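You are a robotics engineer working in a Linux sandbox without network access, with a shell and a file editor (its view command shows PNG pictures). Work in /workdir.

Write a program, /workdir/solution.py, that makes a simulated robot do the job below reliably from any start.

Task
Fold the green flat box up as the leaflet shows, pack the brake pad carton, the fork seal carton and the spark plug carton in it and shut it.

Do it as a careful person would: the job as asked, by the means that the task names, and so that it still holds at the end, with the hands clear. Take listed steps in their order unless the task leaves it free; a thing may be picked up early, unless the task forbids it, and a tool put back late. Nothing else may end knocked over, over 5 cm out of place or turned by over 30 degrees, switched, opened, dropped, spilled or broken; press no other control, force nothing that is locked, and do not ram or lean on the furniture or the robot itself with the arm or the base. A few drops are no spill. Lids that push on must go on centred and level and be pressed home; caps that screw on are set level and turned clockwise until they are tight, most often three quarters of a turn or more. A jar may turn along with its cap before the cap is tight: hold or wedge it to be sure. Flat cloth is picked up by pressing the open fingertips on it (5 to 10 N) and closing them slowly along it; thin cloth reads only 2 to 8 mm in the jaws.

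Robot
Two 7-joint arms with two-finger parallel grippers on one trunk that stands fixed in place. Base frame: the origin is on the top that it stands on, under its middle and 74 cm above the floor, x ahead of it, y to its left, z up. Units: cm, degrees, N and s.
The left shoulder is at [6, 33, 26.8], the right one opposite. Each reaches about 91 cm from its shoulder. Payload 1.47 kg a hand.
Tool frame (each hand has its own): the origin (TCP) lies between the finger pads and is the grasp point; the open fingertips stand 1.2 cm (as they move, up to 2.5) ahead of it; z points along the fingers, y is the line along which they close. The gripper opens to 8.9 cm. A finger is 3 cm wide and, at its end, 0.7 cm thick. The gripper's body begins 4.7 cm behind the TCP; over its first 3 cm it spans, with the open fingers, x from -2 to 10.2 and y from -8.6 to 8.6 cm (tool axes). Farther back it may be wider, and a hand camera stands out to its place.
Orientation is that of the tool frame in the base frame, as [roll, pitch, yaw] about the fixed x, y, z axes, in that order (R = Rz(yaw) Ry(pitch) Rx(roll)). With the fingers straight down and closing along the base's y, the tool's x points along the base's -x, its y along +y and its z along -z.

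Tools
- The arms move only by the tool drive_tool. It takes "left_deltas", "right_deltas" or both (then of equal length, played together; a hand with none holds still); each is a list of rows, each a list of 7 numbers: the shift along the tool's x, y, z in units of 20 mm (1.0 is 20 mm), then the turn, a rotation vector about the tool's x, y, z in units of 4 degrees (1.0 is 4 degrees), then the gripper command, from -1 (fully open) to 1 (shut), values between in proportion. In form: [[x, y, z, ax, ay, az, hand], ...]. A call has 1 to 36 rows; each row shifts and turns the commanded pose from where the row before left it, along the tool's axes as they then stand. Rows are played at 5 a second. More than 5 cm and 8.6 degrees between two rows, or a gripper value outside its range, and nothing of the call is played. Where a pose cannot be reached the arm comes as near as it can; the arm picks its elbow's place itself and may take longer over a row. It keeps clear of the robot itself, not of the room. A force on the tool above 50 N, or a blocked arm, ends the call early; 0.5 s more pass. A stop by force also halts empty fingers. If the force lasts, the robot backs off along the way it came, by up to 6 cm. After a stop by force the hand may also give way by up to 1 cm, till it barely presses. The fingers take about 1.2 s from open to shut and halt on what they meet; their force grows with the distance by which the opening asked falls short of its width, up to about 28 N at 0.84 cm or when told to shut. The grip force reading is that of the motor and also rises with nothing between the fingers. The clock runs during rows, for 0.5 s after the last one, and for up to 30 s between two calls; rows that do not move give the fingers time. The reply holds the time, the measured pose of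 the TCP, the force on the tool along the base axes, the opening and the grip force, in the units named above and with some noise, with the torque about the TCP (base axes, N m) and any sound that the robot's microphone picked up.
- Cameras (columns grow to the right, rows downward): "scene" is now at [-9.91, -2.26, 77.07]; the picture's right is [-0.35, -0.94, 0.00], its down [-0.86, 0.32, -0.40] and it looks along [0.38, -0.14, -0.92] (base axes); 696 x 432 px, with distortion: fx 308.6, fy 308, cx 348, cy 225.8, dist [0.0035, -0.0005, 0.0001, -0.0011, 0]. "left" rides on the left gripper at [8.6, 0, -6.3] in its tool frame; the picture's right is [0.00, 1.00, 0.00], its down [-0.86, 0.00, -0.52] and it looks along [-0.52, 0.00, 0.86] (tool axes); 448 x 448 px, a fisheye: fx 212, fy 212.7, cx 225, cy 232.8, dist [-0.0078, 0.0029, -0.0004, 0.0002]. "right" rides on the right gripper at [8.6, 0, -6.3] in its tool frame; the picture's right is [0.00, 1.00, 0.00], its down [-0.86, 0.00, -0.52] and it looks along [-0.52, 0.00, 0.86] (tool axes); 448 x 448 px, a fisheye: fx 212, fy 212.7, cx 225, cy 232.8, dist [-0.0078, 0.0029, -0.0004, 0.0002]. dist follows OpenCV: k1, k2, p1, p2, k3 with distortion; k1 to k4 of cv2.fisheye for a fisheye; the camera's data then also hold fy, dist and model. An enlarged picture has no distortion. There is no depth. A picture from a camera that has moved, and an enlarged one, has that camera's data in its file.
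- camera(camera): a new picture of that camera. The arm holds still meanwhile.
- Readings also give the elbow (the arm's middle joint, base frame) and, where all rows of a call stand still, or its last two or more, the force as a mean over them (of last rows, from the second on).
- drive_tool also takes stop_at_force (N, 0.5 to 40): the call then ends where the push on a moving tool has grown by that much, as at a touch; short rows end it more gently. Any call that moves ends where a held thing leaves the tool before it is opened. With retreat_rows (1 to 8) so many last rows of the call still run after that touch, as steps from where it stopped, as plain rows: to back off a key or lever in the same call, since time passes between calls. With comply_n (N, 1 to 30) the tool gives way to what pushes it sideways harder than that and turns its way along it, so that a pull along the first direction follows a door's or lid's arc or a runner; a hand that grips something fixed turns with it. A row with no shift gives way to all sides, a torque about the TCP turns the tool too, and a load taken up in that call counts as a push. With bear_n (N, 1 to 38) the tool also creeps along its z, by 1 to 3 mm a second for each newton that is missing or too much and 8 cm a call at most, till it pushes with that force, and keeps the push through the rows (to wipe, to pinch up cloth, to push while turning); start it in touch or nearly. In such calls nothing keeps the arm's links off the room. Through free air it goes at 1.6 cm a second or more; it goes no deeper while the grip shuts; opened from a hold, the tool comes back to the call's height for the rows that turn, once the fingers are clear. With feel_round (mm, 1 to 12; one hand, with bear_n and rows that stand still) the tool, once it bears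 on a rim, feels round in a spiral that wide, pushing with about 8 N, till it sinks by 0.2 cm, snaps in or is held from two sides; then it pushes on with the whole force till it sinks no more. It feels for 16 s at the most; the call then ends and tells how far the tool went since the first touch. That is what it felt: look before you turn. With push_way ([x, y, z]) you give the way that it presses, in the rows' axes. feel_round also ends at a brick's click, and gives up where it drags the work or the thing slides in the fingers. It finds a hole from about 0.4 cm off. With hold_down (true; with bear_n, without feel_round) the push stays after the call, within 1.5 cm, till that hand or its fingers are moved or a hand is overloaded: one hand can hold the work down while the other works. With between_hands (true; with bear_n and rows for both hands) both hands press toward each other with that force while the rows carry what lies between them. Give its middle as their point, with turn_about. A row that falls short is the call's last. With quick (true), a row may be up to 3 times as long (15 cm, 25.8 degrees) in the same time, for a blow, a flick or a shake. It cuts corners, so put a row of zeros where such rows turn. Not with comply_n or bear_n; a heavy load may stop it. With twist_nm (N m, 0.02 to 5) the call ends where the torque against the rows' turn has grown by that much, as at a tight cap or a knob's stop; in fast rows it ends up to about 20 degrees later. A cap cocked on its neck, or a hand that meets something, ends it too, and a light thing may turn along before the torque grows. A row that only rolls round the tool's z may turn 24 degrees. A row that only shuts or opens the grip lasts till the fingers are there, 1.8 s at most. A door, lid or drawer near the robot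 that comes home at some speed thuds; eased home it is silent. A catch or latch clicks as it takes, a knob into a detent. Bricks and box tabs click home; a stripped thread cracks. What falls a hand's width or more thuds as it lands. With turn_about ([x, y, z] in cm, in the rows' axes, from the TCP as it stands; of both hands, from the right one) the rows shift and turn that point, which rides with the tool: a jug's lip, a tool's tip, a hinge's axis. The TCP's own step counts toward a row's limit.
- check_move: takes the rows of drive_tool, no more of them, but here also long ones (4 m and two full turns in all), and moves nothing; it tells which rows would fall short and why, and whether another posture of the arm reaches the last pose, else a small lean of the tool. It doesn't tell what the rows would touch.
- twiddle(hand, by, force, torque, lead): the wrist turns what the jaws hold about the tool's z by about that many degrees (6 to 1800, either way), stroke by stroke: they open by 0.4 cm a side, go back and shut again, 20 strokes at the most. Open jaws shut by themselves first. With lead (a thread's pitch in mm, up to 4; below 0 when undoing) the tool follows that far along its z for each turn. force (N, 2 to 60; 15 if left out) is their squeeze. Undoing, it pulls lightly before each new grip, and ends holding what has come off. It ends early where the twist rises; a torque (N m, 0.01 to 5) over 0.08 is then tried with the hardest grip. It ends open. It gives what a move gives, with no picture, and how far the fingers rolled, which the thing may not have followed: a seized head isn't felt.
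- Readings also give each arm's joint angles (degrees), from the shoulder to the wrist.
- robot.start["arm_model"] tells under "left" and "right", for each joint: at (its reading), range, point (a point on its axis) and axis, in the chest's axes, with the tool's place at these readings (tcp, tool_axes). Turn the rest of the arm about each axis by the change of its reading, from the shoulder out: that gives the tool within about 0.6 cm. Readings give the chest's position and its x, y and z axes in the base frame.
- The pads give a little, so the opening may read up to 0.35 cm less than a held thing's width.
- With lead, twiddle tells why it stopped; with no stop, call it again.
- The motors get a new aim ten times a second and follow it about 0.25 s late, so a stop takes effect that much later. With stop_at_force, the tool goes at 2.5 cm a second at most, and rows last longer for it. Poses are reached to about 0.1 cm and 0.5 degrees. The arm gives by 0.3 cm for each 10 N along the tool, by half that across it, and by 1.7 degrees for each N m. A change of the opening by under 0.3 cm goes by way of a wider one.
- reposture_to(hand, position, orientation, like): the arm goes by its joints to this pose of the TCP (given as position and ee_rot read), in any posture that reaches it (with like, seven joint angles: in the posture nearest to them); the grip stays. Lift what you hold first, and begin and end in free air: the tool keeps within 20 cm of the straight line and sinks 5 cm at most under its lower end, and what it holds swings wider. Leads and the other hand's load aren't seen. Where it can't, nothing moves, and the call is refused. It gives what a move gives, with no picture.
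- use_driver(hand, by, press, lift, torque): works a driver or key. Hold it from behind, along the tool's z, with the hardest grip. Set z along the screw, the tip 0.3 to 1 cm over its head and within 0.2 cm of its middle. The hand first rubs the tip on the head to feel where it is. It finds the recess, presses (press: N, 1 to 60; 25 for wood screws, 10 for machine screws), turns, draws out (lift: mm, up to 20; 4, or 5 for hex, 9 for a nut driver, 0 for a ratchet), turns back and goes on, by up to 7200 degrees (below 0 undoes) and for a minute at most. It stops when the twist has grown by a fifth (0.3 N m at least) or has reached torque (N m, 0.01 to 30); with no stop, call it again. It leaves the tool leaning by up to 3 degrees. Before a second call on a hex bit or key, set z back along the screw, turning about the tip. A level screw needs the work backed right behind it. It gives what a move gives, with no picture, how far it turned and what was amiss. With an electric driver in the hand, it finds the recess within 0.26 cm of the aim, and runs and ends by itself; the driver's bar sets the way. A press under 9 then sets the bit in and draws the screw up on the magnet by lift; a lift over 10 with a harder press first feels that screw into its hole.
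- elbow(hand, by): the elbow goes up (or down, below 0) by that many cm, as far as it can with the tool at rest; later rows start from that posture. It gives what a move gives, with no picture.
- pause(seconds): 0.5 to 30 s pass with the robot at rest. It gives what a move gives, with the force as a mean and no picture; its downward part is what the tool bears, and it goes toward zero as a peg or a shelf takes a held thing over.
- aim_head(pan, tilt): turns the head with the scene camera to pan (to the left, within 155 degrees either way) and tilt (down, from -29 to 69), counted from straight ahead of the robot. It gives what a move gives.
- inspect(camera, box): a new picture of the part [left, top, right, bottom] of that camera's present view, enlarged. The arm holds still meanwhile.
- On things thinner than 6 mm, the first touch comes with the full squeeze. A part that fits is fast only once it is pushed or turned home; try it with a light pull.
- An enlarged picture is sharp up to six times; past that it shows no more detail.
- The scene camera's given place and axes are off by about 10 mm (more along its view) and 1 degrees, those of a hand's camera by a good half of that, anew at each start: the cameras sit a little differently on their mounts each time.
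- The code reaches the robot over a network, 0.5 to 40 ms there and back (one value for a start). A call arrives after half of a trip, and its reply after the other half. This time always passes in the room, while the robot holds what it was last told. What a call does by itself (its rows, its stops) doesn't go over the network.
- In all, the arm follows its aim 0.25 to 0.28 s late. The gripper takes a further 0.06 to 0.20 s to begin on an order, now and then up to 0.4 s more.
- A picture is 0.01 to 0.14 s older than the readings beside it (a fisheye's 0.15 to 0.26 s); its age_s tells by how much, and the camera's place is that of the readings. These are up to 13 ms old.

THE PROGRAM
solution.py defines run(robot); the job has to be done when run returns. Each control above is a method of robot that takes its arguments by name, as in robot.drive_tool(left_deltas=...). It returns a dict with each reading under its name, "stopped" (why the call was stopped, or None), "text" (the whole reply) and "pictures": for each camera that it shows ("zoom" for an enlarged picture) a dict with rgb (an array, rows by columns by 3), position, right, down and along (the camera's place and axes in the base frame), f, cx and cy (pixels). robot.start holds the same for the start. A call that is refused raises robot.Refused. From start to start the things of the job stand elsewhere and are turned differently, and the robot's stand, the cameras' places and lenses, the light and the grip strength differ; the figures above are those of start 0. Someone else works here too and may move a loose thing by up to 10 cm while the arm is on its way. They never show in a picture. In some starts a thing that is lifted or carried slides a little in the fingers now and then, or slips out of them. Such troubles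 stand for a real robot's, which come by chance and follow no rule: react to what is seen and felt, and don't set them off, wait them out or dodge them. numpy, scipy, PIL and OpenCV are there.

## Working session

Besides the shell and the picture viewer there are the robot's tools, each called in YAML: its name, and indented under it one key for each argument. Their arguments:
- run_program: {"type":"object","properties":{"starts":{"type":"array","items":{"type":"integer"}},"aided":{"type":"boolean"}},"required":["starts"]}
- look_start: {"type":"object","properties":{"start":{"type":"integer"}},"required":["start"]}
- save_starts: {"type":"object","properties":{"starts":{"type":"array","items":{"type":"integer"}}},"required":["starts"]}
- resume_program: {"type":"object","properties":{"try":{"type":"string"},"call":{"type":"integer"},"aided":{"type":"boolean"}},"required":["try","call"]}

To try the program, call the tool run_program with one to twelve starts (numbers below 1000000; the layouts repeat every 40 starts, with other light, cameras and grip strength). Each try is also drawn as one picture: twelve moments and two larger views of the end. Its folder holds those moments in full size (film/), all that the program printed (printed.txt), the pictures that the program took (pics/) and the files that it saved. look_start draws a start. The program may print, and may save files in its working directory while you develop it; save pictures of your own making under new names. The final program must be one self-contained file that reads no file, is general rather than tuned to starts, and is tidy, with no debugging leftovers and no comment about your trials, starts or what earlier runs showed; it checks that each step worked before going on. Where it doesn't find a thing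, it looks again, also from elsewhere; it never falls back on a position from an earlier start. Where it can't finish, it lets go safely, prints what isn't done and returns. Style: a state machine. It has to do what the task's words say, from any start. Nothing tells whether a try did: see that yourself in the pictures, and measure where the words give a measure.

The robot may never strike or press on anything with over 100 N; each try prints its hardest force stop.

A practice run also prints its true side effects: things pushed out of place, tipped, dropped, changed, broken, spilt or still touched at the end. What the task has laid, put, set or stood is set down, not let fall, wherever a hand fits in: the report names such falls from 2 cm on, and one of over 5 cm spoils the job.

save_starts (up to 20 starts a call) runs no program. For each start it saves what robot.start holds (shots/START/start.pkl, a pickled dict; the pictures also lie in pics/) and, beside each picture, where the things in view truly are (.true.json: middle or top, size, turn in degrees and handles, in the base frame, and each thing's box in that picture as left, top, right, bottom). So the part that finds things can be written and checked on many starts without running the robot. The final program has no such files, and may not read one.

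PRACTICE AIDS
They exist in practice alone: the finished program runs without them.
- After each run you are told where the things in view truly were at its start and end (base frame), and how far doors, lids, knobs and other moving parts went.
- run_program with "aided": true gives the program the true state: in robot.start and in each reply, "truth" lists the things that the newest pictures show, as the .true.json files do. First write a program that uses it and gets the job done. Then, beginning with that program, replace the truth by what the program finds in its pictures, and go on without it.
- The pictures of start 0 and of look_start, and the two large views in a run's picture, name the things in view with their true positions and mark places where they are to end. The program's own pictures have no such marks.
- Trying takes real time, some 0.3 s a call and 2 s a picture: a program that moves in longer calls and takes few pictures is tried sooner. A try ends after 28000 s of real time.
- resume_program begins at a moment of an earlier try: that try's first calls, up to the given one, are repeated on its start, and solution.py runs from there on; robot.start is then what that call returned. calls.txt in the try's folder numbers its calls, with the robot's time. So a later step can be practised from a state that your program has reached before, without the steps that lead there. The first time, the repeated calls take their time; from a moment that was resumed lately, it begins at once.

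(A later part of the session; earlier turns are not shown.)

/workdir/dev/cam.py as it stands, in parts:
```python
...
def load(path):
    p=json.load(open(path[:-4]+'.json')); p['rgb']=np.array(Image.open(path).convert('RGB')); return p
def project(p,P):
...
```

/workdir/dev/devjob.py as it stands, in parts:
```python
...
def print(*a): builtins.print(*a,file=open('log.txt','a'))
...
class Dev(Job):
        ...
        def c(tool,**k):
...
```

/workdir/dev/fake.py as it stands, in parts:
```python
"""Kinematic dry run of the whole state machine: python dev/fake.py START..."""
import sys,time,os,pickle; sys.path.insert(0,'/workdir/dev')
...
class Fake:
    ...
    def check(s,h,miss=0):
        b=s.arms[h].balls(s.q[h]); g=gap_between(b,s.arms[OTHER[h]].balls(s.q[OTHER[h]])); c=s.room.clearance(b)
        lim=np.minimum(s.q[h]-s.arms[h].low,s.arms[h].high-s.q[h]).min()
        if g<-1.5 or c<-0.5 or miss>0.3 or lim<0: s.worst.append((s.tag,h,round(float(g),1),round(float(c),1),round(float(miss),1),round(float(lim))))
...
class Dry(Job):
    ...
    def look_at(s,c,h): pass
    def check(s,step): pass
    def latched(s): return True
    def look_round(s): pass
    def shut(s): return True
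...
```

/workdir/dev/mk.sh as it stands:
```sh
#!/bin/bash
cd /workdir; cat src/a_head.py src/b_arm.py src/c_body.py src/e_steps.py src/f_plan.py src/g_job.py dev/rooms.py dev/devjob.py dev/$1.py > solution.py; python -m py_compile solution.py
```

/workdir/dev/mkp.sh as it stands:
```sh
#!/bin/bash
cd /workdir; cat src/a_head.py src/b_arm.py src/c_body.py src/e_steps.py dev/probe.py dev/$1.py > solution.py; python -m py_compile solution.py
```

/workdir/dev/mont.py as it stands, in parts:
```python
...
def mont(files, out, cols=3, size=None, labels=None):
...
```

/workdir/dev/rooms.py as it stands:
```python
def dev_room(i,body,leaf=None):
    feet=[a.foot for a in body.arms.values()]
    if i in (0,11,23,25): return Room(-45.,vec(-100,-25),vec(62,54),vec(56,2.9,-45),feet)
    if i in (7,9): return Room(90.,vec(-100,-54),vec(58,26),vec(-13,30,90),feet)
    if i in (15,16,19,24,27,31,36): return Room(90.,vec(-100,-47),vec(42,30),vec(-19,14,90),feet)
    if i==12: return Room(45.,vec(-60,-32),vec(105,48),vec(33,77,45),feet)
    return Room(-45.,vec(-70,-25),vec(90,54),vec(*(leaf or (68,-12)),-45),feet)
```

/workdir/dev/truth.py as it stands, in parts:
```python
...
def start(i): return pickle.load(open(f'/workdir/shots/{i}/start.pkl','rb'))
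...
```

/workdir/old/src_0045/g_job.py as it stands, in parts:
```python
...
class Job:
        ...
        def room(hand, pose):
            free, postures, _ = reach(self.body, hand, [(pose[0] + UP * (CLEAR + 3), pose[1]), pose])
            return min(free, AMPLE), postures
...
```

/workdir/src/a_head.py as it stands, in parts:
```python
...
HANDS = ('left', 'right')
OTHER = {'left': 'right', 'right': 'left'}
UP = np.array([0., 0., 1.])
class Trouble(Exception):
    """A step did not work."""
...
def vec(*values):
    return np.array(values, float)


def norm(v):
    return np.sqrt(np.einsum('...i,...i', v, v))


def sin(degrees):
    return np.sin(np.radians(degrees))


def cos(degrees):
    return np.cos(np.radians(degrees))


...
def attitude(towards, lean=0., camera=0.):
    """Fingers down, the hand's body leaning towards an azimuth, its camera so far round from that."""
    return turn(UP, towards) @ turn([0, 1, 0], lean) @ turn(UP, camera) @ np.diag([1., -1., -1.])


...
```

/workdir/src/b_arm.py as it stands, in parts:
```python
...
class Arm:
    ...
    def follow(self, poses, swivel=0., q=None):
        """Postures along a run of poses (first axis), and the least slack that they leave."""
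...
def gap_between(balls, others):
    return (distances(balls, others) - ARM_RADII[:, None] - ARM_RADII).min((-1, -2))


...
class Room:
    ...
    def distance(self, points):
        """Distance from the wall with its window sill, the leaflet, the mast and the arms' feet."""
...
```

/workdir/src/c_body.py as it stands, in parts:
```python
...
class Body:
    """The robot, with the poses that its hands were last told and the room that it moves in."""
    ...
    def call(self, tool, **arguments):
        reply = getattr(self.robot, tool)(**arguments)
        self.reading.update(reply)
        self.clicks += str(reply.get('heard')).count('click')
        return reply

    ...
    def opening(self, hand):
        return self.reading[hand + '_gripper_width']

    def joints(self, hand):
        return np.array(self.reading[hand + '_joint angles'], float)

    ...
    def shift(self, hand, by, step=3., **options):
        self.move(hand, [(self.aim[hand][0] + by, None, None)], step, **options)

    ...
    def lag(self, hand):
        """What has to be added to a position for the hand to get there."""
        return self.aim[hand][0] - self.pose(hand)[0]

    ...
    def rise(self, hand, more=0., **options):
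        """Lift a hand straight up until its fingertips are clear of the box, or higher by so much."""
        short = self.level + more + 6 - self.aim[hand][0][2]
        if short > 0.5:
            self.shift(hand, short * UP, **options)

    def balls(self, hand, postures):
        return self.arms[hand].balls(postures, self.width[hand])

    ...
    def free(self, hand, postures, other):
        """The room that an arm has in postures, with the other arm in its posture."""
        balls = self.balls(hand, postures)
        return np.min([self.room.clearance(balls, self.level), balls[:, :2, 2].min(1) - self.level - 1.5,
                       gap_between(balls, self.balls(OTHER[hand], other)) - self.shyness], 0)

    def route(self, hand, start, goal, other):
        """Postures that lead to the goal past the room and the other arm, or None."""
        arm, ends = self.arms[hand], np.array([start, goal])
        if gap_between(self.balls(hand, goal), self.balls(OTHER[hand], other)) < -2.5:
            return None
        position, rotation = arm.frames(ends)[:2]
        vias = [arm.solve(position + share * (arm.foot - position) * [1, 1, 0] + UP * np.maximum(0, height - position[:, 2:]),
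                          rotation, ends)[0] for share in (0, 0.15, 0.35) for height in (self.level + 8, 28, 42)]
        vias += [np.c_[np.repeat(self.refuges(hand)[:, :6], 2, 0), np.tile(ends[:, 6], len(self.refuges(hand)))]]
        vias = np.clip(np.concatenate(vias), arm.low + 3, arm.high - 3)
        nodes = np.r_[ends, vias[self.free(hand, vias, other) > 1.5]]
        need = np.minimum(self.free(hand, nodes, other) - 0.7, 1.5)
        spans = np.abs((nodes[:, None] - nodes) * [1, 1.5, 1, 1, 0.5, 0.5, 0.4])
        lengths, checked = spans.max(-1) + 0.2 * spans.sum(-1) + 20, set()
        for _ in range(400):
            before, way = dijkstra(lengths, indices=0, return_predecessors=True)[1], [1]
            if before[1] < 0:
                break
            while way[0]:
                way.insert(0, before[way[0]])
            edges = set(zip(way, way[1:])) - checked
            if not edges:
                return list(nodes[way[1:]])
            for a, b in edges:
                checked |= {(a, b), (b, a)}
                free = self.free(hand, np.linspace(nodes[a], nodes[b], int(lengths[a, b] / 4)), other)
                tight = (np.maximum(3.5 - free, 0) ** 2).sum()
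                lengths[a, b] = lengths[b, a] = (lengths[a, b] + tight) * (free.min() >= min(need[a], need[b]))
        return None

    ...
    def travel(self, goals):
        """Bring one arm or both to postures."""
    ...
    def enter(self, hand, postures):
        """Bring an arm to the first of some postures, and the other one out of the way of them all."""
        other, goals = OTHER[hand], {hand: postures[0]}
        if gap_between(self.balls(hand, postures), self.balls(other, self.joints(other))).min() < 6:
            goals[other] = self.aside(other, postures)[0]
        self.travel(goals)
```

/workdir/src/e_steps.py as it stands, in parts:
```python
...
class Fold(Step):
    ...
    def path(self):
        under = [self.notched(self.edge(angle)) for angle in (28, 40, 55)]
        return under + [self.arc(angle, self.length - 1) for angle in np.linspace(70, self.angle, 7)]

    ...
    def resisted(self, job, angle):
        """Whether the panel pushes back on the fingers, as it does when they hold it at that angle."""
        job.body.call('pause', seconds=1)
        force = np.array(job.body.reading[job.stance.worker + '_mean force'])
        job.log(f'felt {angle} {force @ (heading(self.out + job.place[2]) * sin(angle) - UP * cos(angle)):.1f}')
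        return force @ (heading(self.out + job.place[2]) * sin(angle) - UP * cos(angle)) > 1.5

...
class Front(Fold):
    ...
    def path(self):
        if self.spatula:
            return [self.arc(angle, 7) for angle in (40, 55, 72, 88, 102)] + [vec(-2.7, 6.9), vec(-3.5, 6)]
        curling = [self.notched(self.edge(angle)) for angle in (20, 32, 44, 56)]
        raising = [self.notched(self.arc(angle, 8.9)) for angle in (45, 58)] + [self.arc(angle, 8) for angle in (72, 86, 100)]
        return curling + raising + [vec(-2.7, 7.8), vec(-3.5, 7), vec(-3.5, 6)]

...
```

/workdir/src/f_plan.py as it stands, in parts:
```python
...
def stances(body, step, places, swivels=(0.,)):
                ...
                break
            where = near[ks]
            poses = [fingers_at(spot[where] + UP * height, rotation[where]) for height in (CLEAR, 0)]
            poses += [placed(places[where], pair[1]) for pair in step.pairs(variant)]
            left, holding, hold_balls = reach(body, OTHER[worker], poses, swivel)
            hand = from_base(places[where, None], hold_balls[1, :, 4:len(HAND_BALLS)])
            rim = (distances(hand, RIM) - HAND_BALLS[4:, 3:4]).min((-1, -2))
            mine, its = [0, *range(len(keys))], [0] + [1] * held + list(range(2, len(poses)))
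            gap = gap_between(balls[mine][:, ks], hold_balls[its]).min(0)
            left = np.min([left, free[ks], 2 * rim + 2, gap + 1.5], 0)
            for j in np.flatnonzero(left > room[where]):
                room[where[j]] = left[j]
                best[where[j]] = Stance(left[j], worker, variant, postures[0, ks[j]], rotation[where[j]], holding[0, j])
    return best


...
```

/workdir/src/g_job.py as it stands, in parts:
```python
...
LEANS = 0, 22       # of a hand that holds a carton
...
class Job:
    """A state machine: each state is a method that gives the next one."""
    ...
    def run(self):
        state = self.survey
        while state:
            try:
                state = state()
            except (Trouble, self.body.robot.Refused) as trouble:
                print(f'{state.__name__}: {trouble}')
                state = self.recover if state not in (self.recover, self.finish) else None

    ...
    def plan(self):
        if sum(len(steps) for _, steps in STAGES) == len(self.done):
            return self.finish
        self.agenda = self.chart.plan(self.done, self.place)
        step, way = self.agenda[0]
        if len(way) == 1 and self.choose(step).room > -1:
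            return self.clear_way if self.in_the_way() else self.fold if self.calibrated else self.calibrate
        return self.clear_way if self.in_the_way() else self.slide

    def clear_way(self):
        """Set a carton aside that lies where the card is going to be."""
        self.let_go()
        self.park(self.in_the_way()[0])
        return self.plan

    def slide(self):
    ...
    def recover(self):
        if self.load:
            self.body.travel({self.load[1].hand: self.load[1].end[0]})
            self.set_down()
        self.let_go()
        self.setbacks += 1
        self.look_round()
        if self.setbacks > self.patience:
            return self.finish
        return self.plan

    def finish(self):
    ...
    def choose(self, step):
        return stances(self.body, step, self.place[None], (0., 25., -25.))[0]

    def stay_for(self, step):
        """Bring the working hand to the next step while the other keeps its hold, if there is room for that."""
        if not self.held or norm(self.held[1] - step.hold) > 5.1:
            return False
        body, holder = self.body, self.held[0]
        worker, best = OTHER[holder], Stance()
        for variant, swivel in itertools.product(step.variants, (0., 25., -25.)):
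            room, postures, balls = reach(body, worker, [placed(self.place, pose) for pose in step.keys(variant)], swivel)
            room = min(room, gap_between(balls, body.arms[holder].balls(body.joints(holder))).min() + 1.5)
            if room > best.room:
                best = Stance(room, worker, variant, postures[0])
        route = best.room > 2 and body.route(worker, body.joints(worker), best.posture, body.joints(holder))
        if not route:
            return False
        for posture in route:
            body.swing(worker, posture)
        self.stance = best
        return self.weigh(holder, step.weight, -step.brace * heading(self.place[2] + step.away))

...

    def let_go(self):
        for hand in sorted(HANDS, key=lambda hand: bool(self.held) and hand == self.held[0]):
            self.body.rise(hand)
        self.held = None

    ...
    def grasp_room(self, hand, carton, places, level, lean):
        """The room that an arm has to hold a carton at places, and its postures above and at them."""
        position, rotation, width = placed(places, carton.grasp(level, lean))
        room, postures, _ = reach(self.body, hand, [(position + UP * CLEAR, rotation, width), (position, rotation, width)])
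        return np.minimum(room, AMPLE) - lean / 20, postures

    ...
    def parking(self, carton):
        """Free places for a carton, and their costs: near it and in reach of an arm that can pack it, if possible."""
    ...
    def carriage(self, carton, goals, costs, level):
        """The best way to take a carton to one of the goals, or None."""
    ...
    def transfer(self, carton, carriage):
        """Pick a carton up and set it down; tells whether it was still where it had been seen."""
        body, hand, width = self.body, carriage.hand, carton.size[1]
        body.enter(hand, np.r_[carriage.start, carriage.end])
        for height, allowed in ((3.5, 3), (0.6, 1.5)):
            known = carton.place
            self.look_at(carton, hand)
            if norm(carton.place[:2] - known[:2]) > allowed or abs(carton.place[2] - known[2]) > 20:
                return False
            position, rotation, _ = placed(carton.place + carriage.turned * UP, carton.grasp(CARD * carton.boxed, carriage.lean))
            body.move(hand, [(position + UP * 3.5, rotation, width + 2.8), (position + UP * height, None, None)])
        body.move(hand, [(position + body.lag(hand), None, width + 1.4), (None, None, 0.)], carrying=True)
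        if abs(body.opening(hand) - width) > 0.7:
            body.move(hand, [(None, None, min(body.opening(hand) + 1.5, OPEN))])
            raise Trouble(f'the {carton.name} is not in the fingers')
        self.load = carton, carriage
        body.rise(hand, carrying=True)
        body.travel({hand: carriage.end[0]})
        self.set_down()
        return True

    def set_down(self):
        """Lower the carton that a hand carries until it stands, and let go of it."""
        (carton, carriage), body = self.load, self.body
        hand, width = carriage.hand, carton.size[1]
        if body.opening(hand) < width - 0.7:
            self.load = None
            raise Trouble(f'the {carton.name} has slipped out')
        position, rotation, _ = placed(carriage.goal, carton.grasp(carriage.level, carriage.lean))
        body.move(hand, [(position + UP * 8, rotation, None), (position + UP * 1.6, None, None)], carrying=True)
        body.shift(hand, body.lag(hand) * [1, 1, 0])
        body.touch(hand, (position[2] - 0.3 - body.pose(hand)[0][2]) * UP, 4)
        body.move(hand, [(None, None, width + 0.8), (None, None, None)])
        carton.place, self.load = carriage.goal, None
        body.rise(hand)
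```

View /workdir/view/a.png

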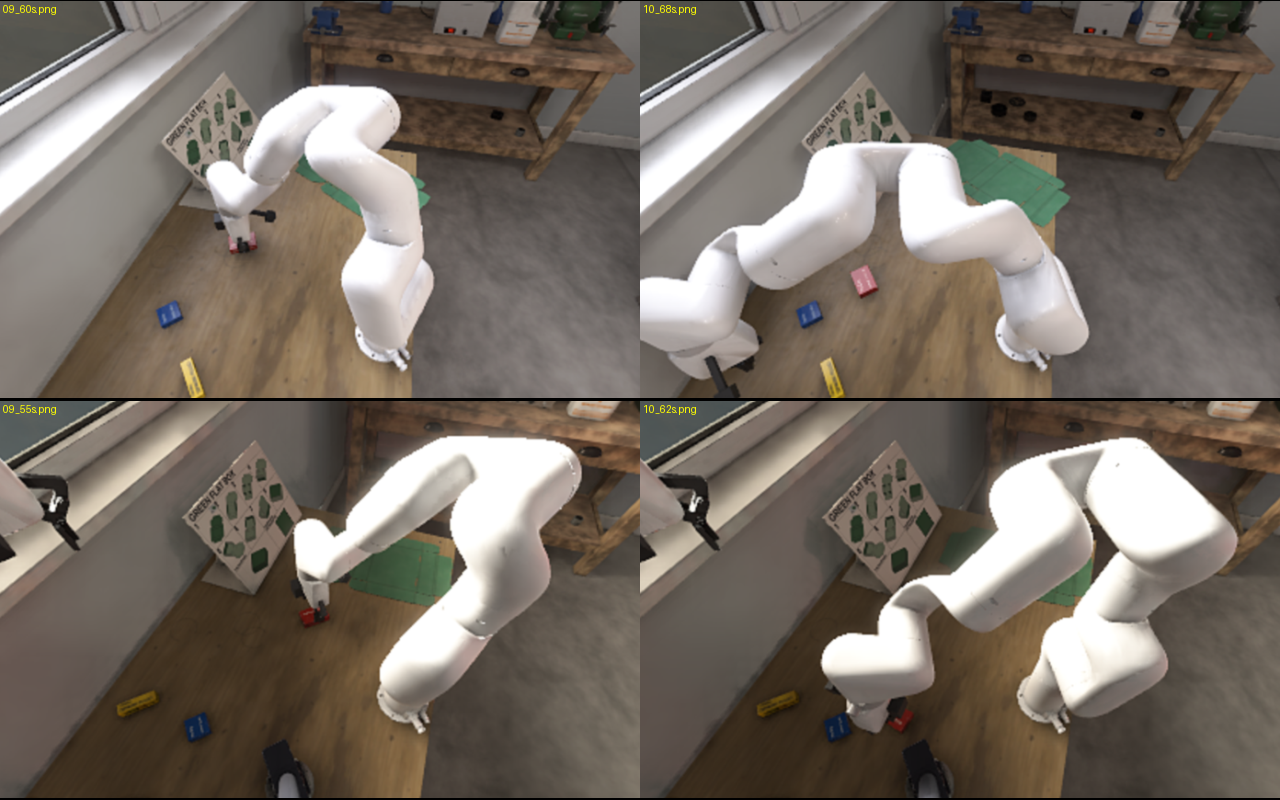

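```bash
cd /workdir; export OMP_NUM_THREADS=1 OPENBLAS_NUM_THREADS=1; python - <<'E'
import sys; sys.path.insert(0,'dev'); from ed import *
sub('src/c_body.py',[("self.balls(OTHER[hand], other)) < -2.5:","self.balls(OTHER[hand], other)) < 1.2:")])
sub('src/f_plan.py',[("""            gap = gap_between(balls[mine][:, ks], hold_balls[its]).min(0)
            left = np.min([left, free[ks], 2 * rim + 2, gap + 1.5], 0)
""","""            gap = gap_between(balls[mine][:, ks], hold_balls[its])
            left = np.min([left, free[ks], 2 * rim + 2, gap[0] - 2, gap.min(0) + 1], 0)
""")])
sub('src/g_job.py',[("self.choose(step).room > -1:","self.choose(step).room > -0.5:"),
("body.arms[holder].balls(body.joints(holder))).min() + 1.5)","body.balls(holder, body.joints(holder))).min() + 1)"),
("state = self.recover if state not in (self.recover, self.finish) else None","""self.setbacks += 1
                state = None if state == self.finish else self.recover if self.setbacks <= self.patience else self.finish"""),
("""        if self.load:
            self.body.travel({self.load[1].hand: self.load[1].end[0]})
            self.set_down()
        self.let_go()
        self.setbacks += 1
        self.look_round()
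        if self.setbacks > self.patience:
            return self.finish
        return self.plan
""","""        self.let_go()
        self.look_round()
        return self.plan
"""),
("""    def let_go(self):
""","""    def let_go(self):
        if self.load:
            self.deliver()
"""),
("""        body.rise(hand, carrying=True)
        body.travel({hand: carriage.end[0]})
        self.set_down()
""","""        self.deliver()
"""),
("""    def set_down(self):
        \"\"\"Lower the carton that a hand carries until it stands, and let go of it.\"\"\"
""","""    def deliver(self):
        \"\"\"Take the carton that a hand holds to its goal, lower it until it stands, and let go of it.\"\"\"
"""),
("""            raise Trouble(f'the {carton.name} has slipped out')
""","""            raise Trouble(f'the {carton.name} has slipped out')
        body.rise(hand, carrying=True)
        body.travel({hand: carriage.end[0]})
"""),
("""        if body.opening(hand) < width - 0.7:
            self.load = None""","""        body.call('pause', seconds=1)
        if body.opening(hand) < width - 0.7:
            self.load = None"""),
("""        body.shift(hand, body.lag(hand) * [1, 1, 0])
""","""        body.shift(hand, body.lag(hand) * [1, 1, 0], carrying=True)
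        if body.opening(hand) < width - 0.7:
            raise Trouble(f'the {carton.name} is no longer in the fingers')
"""),
])
sub('dev/fake.py',[("    def check(s,step): pass\n","    def check(s,step): pass\n    def recover(s): pass\n")])
E
mkdir -p /tmp/oldchart; cp /tmp/chart*.pkl /tmp/oldchart; ls /tmp/chart*; cat > /tmp/d2.py <<'E'
import sys; sys.path.insert(0,'/workdir/dev')
import fake; from fake import *
old=Job.park
def park(s,c):
    try: return old(s,c)
    except Trouble as e:
        pl,co=s.parking(c); places=c.place+np.outer(np.arange(0,360,c.symmetry),UP)
        print(s.i,c.name,c.place,'spots',len(pl)//8,{(h[0],l):s.grasp_room(h,c,places,0,l)[0].round(1).tolist() for h in HANDS for l in LEANS},'dist',s.body.room.distance(c.place*[1,1,0]).round(1),'box',s.place,[x.place for x in s.cartons],flush=True); raise
Job.park=park
for i in map(int,sys.argv[1:]):
    r=Fake(i); j=Dry(r); j.i=i; j.run()
E
(python /tmp/d2.py 0 15 16 19 & python /tmp/d2.py 25 27 31; wait) 2>&1 | cut -c1-420
```

```text
/tmp/chart0.pkl
/tmp/chart1.pkl
/tmp/chart11.pkl
/tmp/chart12.pkl
/tmp/chart15.pkl
/tmp/chart16.pkl
/tmp/chart19.pkl
/tmp/chart23.pkl
/tmp/chart25.pkl
/tmp/chart27.pkl
/tmp/chart31.pkl
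/tmp/chart9.pkl
0 spark plug carton [  8. -10. -66.] spots 57 {('l', 0): [-5.1, -4.0], ('l', 22): [-2.1, -7.5], ('r', 0): [-5.1, -1.1], ('r', 22): [-7.8, -7.5]} dist 5.5 box [ 26. -28. -58.] [array([22.,  7., 25.]), array([  8., -10., -66.]), array([  20.,   -5., -177.])]
clear_way: no arm can set the spark plug carton aside
15 fork seal carton [ 11.   5. -50.] spots 178 {('l', 0): [-2.3, -5.8, -2.3, -2.0], ('l', 22): [-1.3, -3.1, -5.1, -7.6], ('r', 0): [-2.3, -5.8, -2.3, -2.0], ('r', 22): [-1.3, -3.1, -7.1, -7.6]} dist 4.5 box [32. 23. 68.] [array([ 11.,   5., -50.]), array([ 26., -11.,  24.]), array([  32.,    3., -164.])]
clear_way: no arm can set the fork seal carton aside
16 fork seal carton [  9.   2. -58.] spots 123 {('l', 0): [-4.5, -7.1, -4.5, -4.3], ('l', 22): [-3.1, -5.3, -6.2, -9.0], ('r', 0): [-4.5, -7.1, -4.5, -4.3], ('r', 22): [-3.1, -5.3, -7.3, -9.0]} dist 2.2 box [32. 18. 62.] [array([  9.,   2., -58.]), array([11., -6., -2.]), array([ 26.,  -8., -91.])]
clear_way: no arm can set the fork seal carton aside
19 brake pad carton [12.  3. 26.] spots 103 {('l', 0): [-5.5, -1.5], ('l', 22): [-2.5, -7.8], ('r', 0): [-5.5, -1.5], ('r', 22): [-2.5, -7.8]} dist 5.2 box [ 28.  25. 102.] [array([ 27., -54.,   0.]), array([ 39., -63.,   0.]), array([12.,  3., 26.])]
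clear_way: no arm can set the brake pad carton aside
25 brake pad carton [ 11.   1. -57.] spots 117 {('l', 0): [-2.5, -2.5], ('l', 22): [-1.5, -6.4], ('r', 0): [-2.5, -2.5], ('r', 22): [-1.5, -5.7]} dist 3.8 box [  36.  -18. -190.] [array([  40.,  -21., -190.]), array([ 32., -21., -10.]), array([ 11.,   1., -57.])]
pack: no arm can set the brake pad carton aside
27 brake pad carton [  6. -11. 138.] spots 293 {('l', 0): [-5.6, -5.6], ('l', 22): [-9.1, -2.3], ('r', 0): [-1.2, -4.2], ('r', 22): [-6.8, -5.2]} dist 5.1 box [ 36. -21.  -4.] [array([ 31., -19.,  -4.]), array([ 39., -17.,  -4.]), array([  6., -11., 138.])]
pack: no arm can set the brake pad carton aside
31 fork seal carton [  0. -10. -66.] spots 221 {('l', 0): [-8.8, -8.8, -8.8, -8.8], ('l', 22): [-6.1, -8.0, -8.7, -8.4], ('r', 0): [-5.1, -2.9, -2.8, -2.9], ('r', 22): [-13.0, -5.8, -7.3, -2.0]} dist 3.3 box [ 36. -15.   2.] [array([  0., -10., -66.]), array([ 30., -57.,   0.]), array([ 15., -60.,   0.])]
pack: no arm can set the fork seal carton aside
```

```bash
cd /workdir; export OMP_NUM_THREADS=1; python - <<'E'
import pickle,glob,sys
sys.path.insert(0,'dev'); from mont import mont; from cam import *
from PIL import Image, ImageDraw
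c=[]
for f in sorted(glob.glob('runs/05[678]_start*/shot*.pkl')):
    d=pickle.load(open(f,'rb'))
    for n,p in d['pictures'].items():
        if n=='scene': continue
        uv,ok=project(p,np.array([[0,0,5.],[0,0,18]]))
        if ok.all() and uv[:,1].max()<300 and np.hypot(*(uv-[225,232]).T).max()<205: c.append((np.linalg.norm(p['position']),f,n))
c.sort(); ims=[]; seen=[]
for dist,f,n in c:
    p=pickle.load(open(f,'rb'))['pictures'][n]
    if any(np.linalg.norm(p['position']-s)<6 for s in seen): continue
    seen.append(p['position']); print(f,p['position'])
    # vertical plane through the mast, facing the camera
    a=np.arctan2(p['position'][1],p['position'][0]); e=np.array([-np.sin(a),np.cos(a),0]); U,Z=np.meshgrid(np.arange(-15,15,.06),np.arange(32,-8,-.06))
    uv,ok=project(p,U[...,None]*e+Z[...,None]*[0,0,1]); im=Image.fromarray(cv2.remap(p['rgb'],uv[...,0].astype('f4'),uv[...,1].astype('f4'),cv2.INTER_CUBIC)); D=ImageDraw.Draw(im)
    for u in range(-15,15,5): D.line([((u+15)/.06,0),((u+15)/.06,700)],fill='red' if u else 'yellow')
    for z in range(0,32,5): D.line([(0,(32-z)/.06),(500,(32-z)/.06)],fill='red' if z else 'yellow')
    ims.append(im)
    if len(ims)==4: break
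mont(ims,'view/a.png',4)
E
```

```text
Traceback (most recent call last):
  File "<stdin>", line 23, in <module>
  File "/workdir/dev/mont.py", line 6, in mont
    w=max(i.width for i in ims); h=max(i.height for i in ims)
ValueError: max() iterable argument is empty
```

View /workdir/view/a.png

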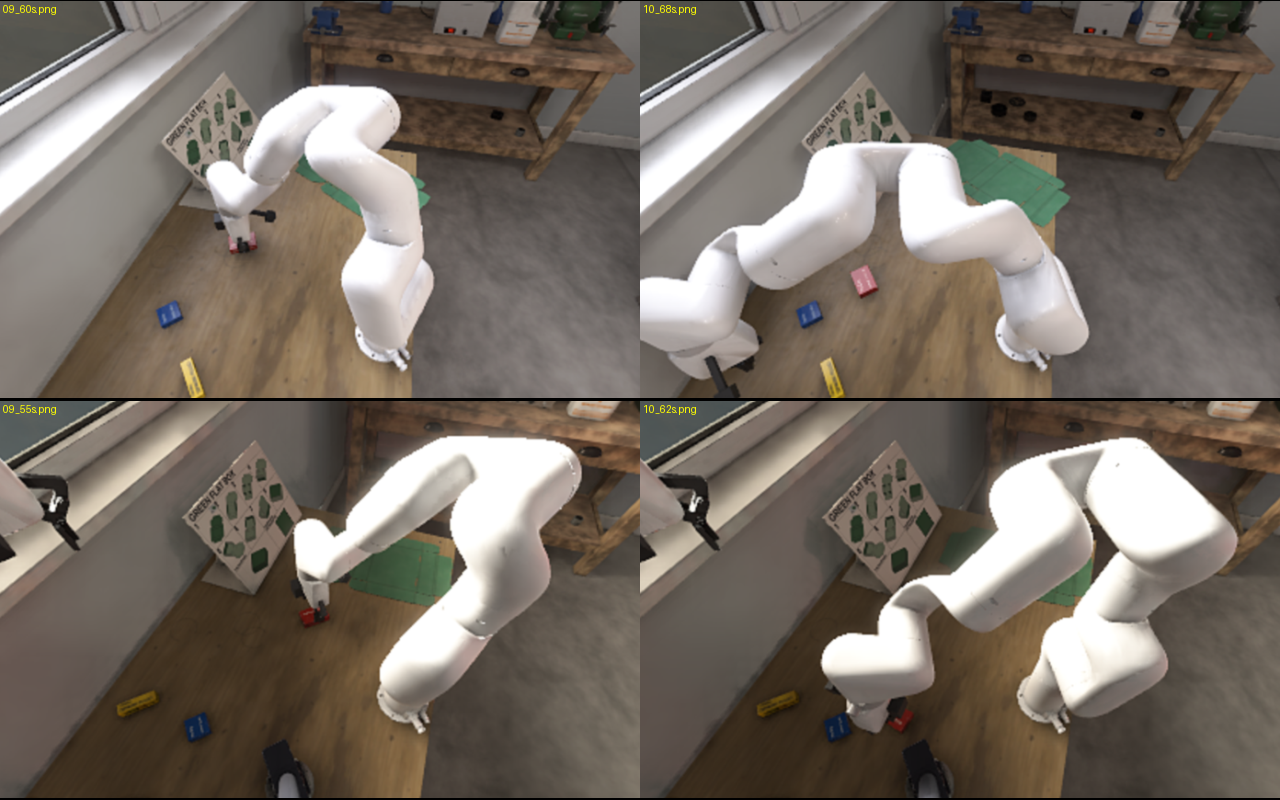

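```bash
cd /workdir; export OMP_NUM_THREADS=1; cat > /tmp/mast.py <<'E'
import pickle,glob,sys
sys.path.insert(0,'dev'); from mont import mont; from cam import *
from PIL import Image, ImageDraw
c=[]
for f in sorted(glob.glob('runs/05[678]_start*/shot*.pkl'))+glob.glob('shots/*/start.pkl'):
    d=pickle.load(open(f,'rb'))
    for n,p in d['pictures'].items():
        if n=='scene': continue
        uv,ok=project(p,np.array([[0,0,0.],[0,0,12]]))
        if ok.all() and (uv[:,1].max()<330 and np.abs(uv[:,0]-225).min()>60 or uv[:,1].max()<250) and np.hypot(*(uv-[225,232]).T).max()<215: c.append((np.linalg.norm(p['position'][:2])+p['position'][2],f,n))
c.sort(); ims=[]; seen=[]
for dist,f,n in c:
    p=pickle.load(open(f,'rb'))['pictures'][n]
    if any(np.linalg.norm(p['position']-s)<9 for s in seen): continue
    seen.append(p['position']); print(f,p['position'])
    a=np.arctan2(p['position'][1],p['position'][0]); e=np.array([-np.sin(a),np.cos(a),0]); U,Z=np.meshgrid(np.arange(-15,15,.06),np.arange(27,-8,-.06))
    uv,ok=project(p,U[...,None]*e+Z[...,None]*[0,0,1]); im=Image.fromarray(cv2.remap(p['rgb'],uv[...,0].astype('f4'),uv[...,1].astype('f4'),cv2.INTER_CUBIC)); D=ImageDraw.Draw(im)
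    for u in range(-15,15,5): D.line([((u+15)/.06,0),((u+15)/.06,700)],fill='red' if u else 'yellow')
    for z in range(0,32,5): D.line([(0,(27-z)/.06),(500,(27-z)/.06)],fill='red' if z else 'yellow')
    ims.append(im)
    if len(ims)==4: break
for i in (16,31):
    p=pickle.load(open(f'shots/{i}/start.pkl','rb'))['pictures']['scene']; print(p['position']); ims.append(Image.fromarray(p['rgb']).crop((100,0,600,432)))
mont(ims,'view/a.png',3)
E
python /tmp/mast.py
```

```text
runs/058_start88/shot022.pkl [ 42.67 -39.51  17.38]
[-9.57  0.88 77.06]
[-9.84  1.95 77.04]
```

View /workdir/view/a.png

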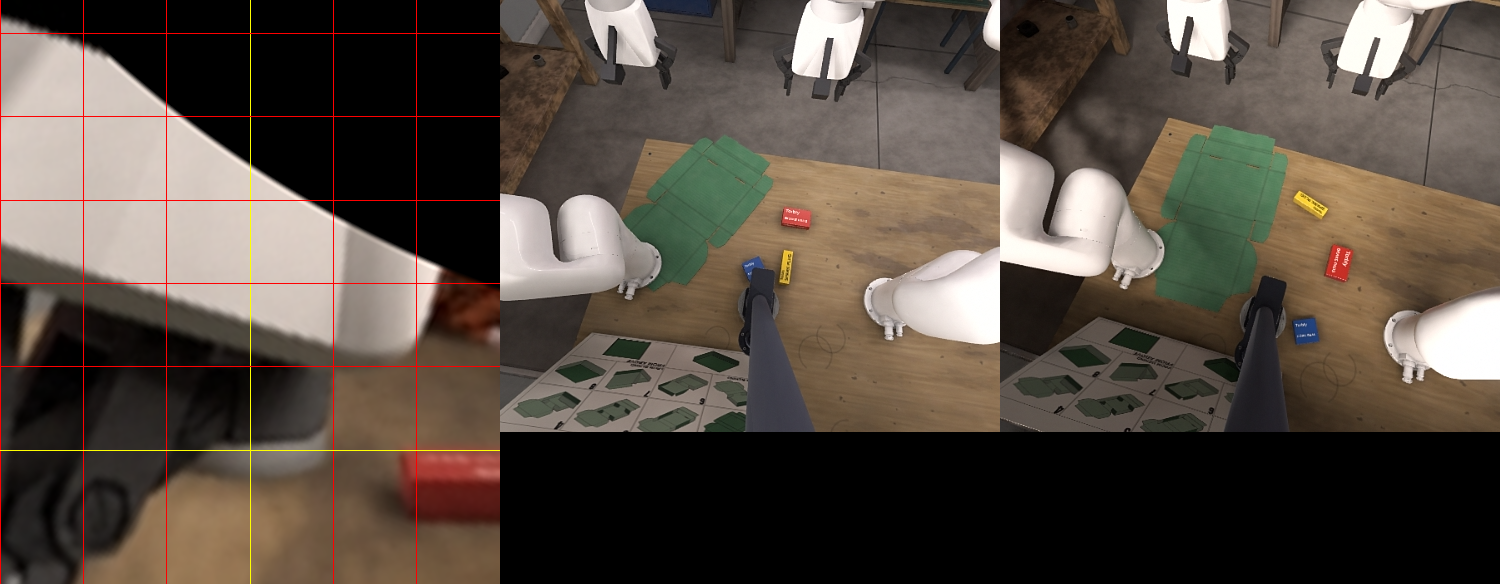

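```bash
cd /workdir; cat > dev/g2.py <<'E'
def run(robot):
    import pickle
    b=Body(robot); pics=[dict(p,name=n) for n,p in robot.start['pictures'].items()]; T={t['name']:t for t in robot.start['truth']}
    for pan in (-135,-45,45,135):
        r=b.call('aim_head',pan=pan,tilt=62); print(list(r['pictures']),r['clock']); pics+=[dict(p,name=n) for n,p in r['pictures'].items()]; T.update({t['name']:t for t in r['truth']})
    pickle.dump((pics,T,{k:v for k,v in robot.start.items() if k not in('pictures','truth')}),open('survey.pkl','wb'))
    if abs(T['green flat box']['centre'][0]-64)<2 and T['green flat box']['centre'][1]>40:
        b.room=dev_room(12,b); out=[]
        for h,p,az,lean in (('left',(22,2,16),10,62),('right',(22,-2,18),-10,50),('left',(8,17,22),55,45),('right',(8,-17,22),-55,45),('right',(-2,-17,22),-70,25),('left',(14,10,30),40,20)):
            try:
                q,room=b.arms[h].follow([(vec(*p),attitude(az,lean,180))]); print(h,p,room)
                b.enter(h,q); b.call('pause',seconds=.5); out.append(b.call('camera',camera=h)['pictures'][h])
            except Exception as e: print(e)
        pickle.dump(out,open('mast.pkl','wb'))
E
dev/mk.sh g2; rm /tmp/chart*;  export OMP_NUM_THREADS=1 OPENBLAS_NUM_THREADS=1
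```

```text
(no output)
```

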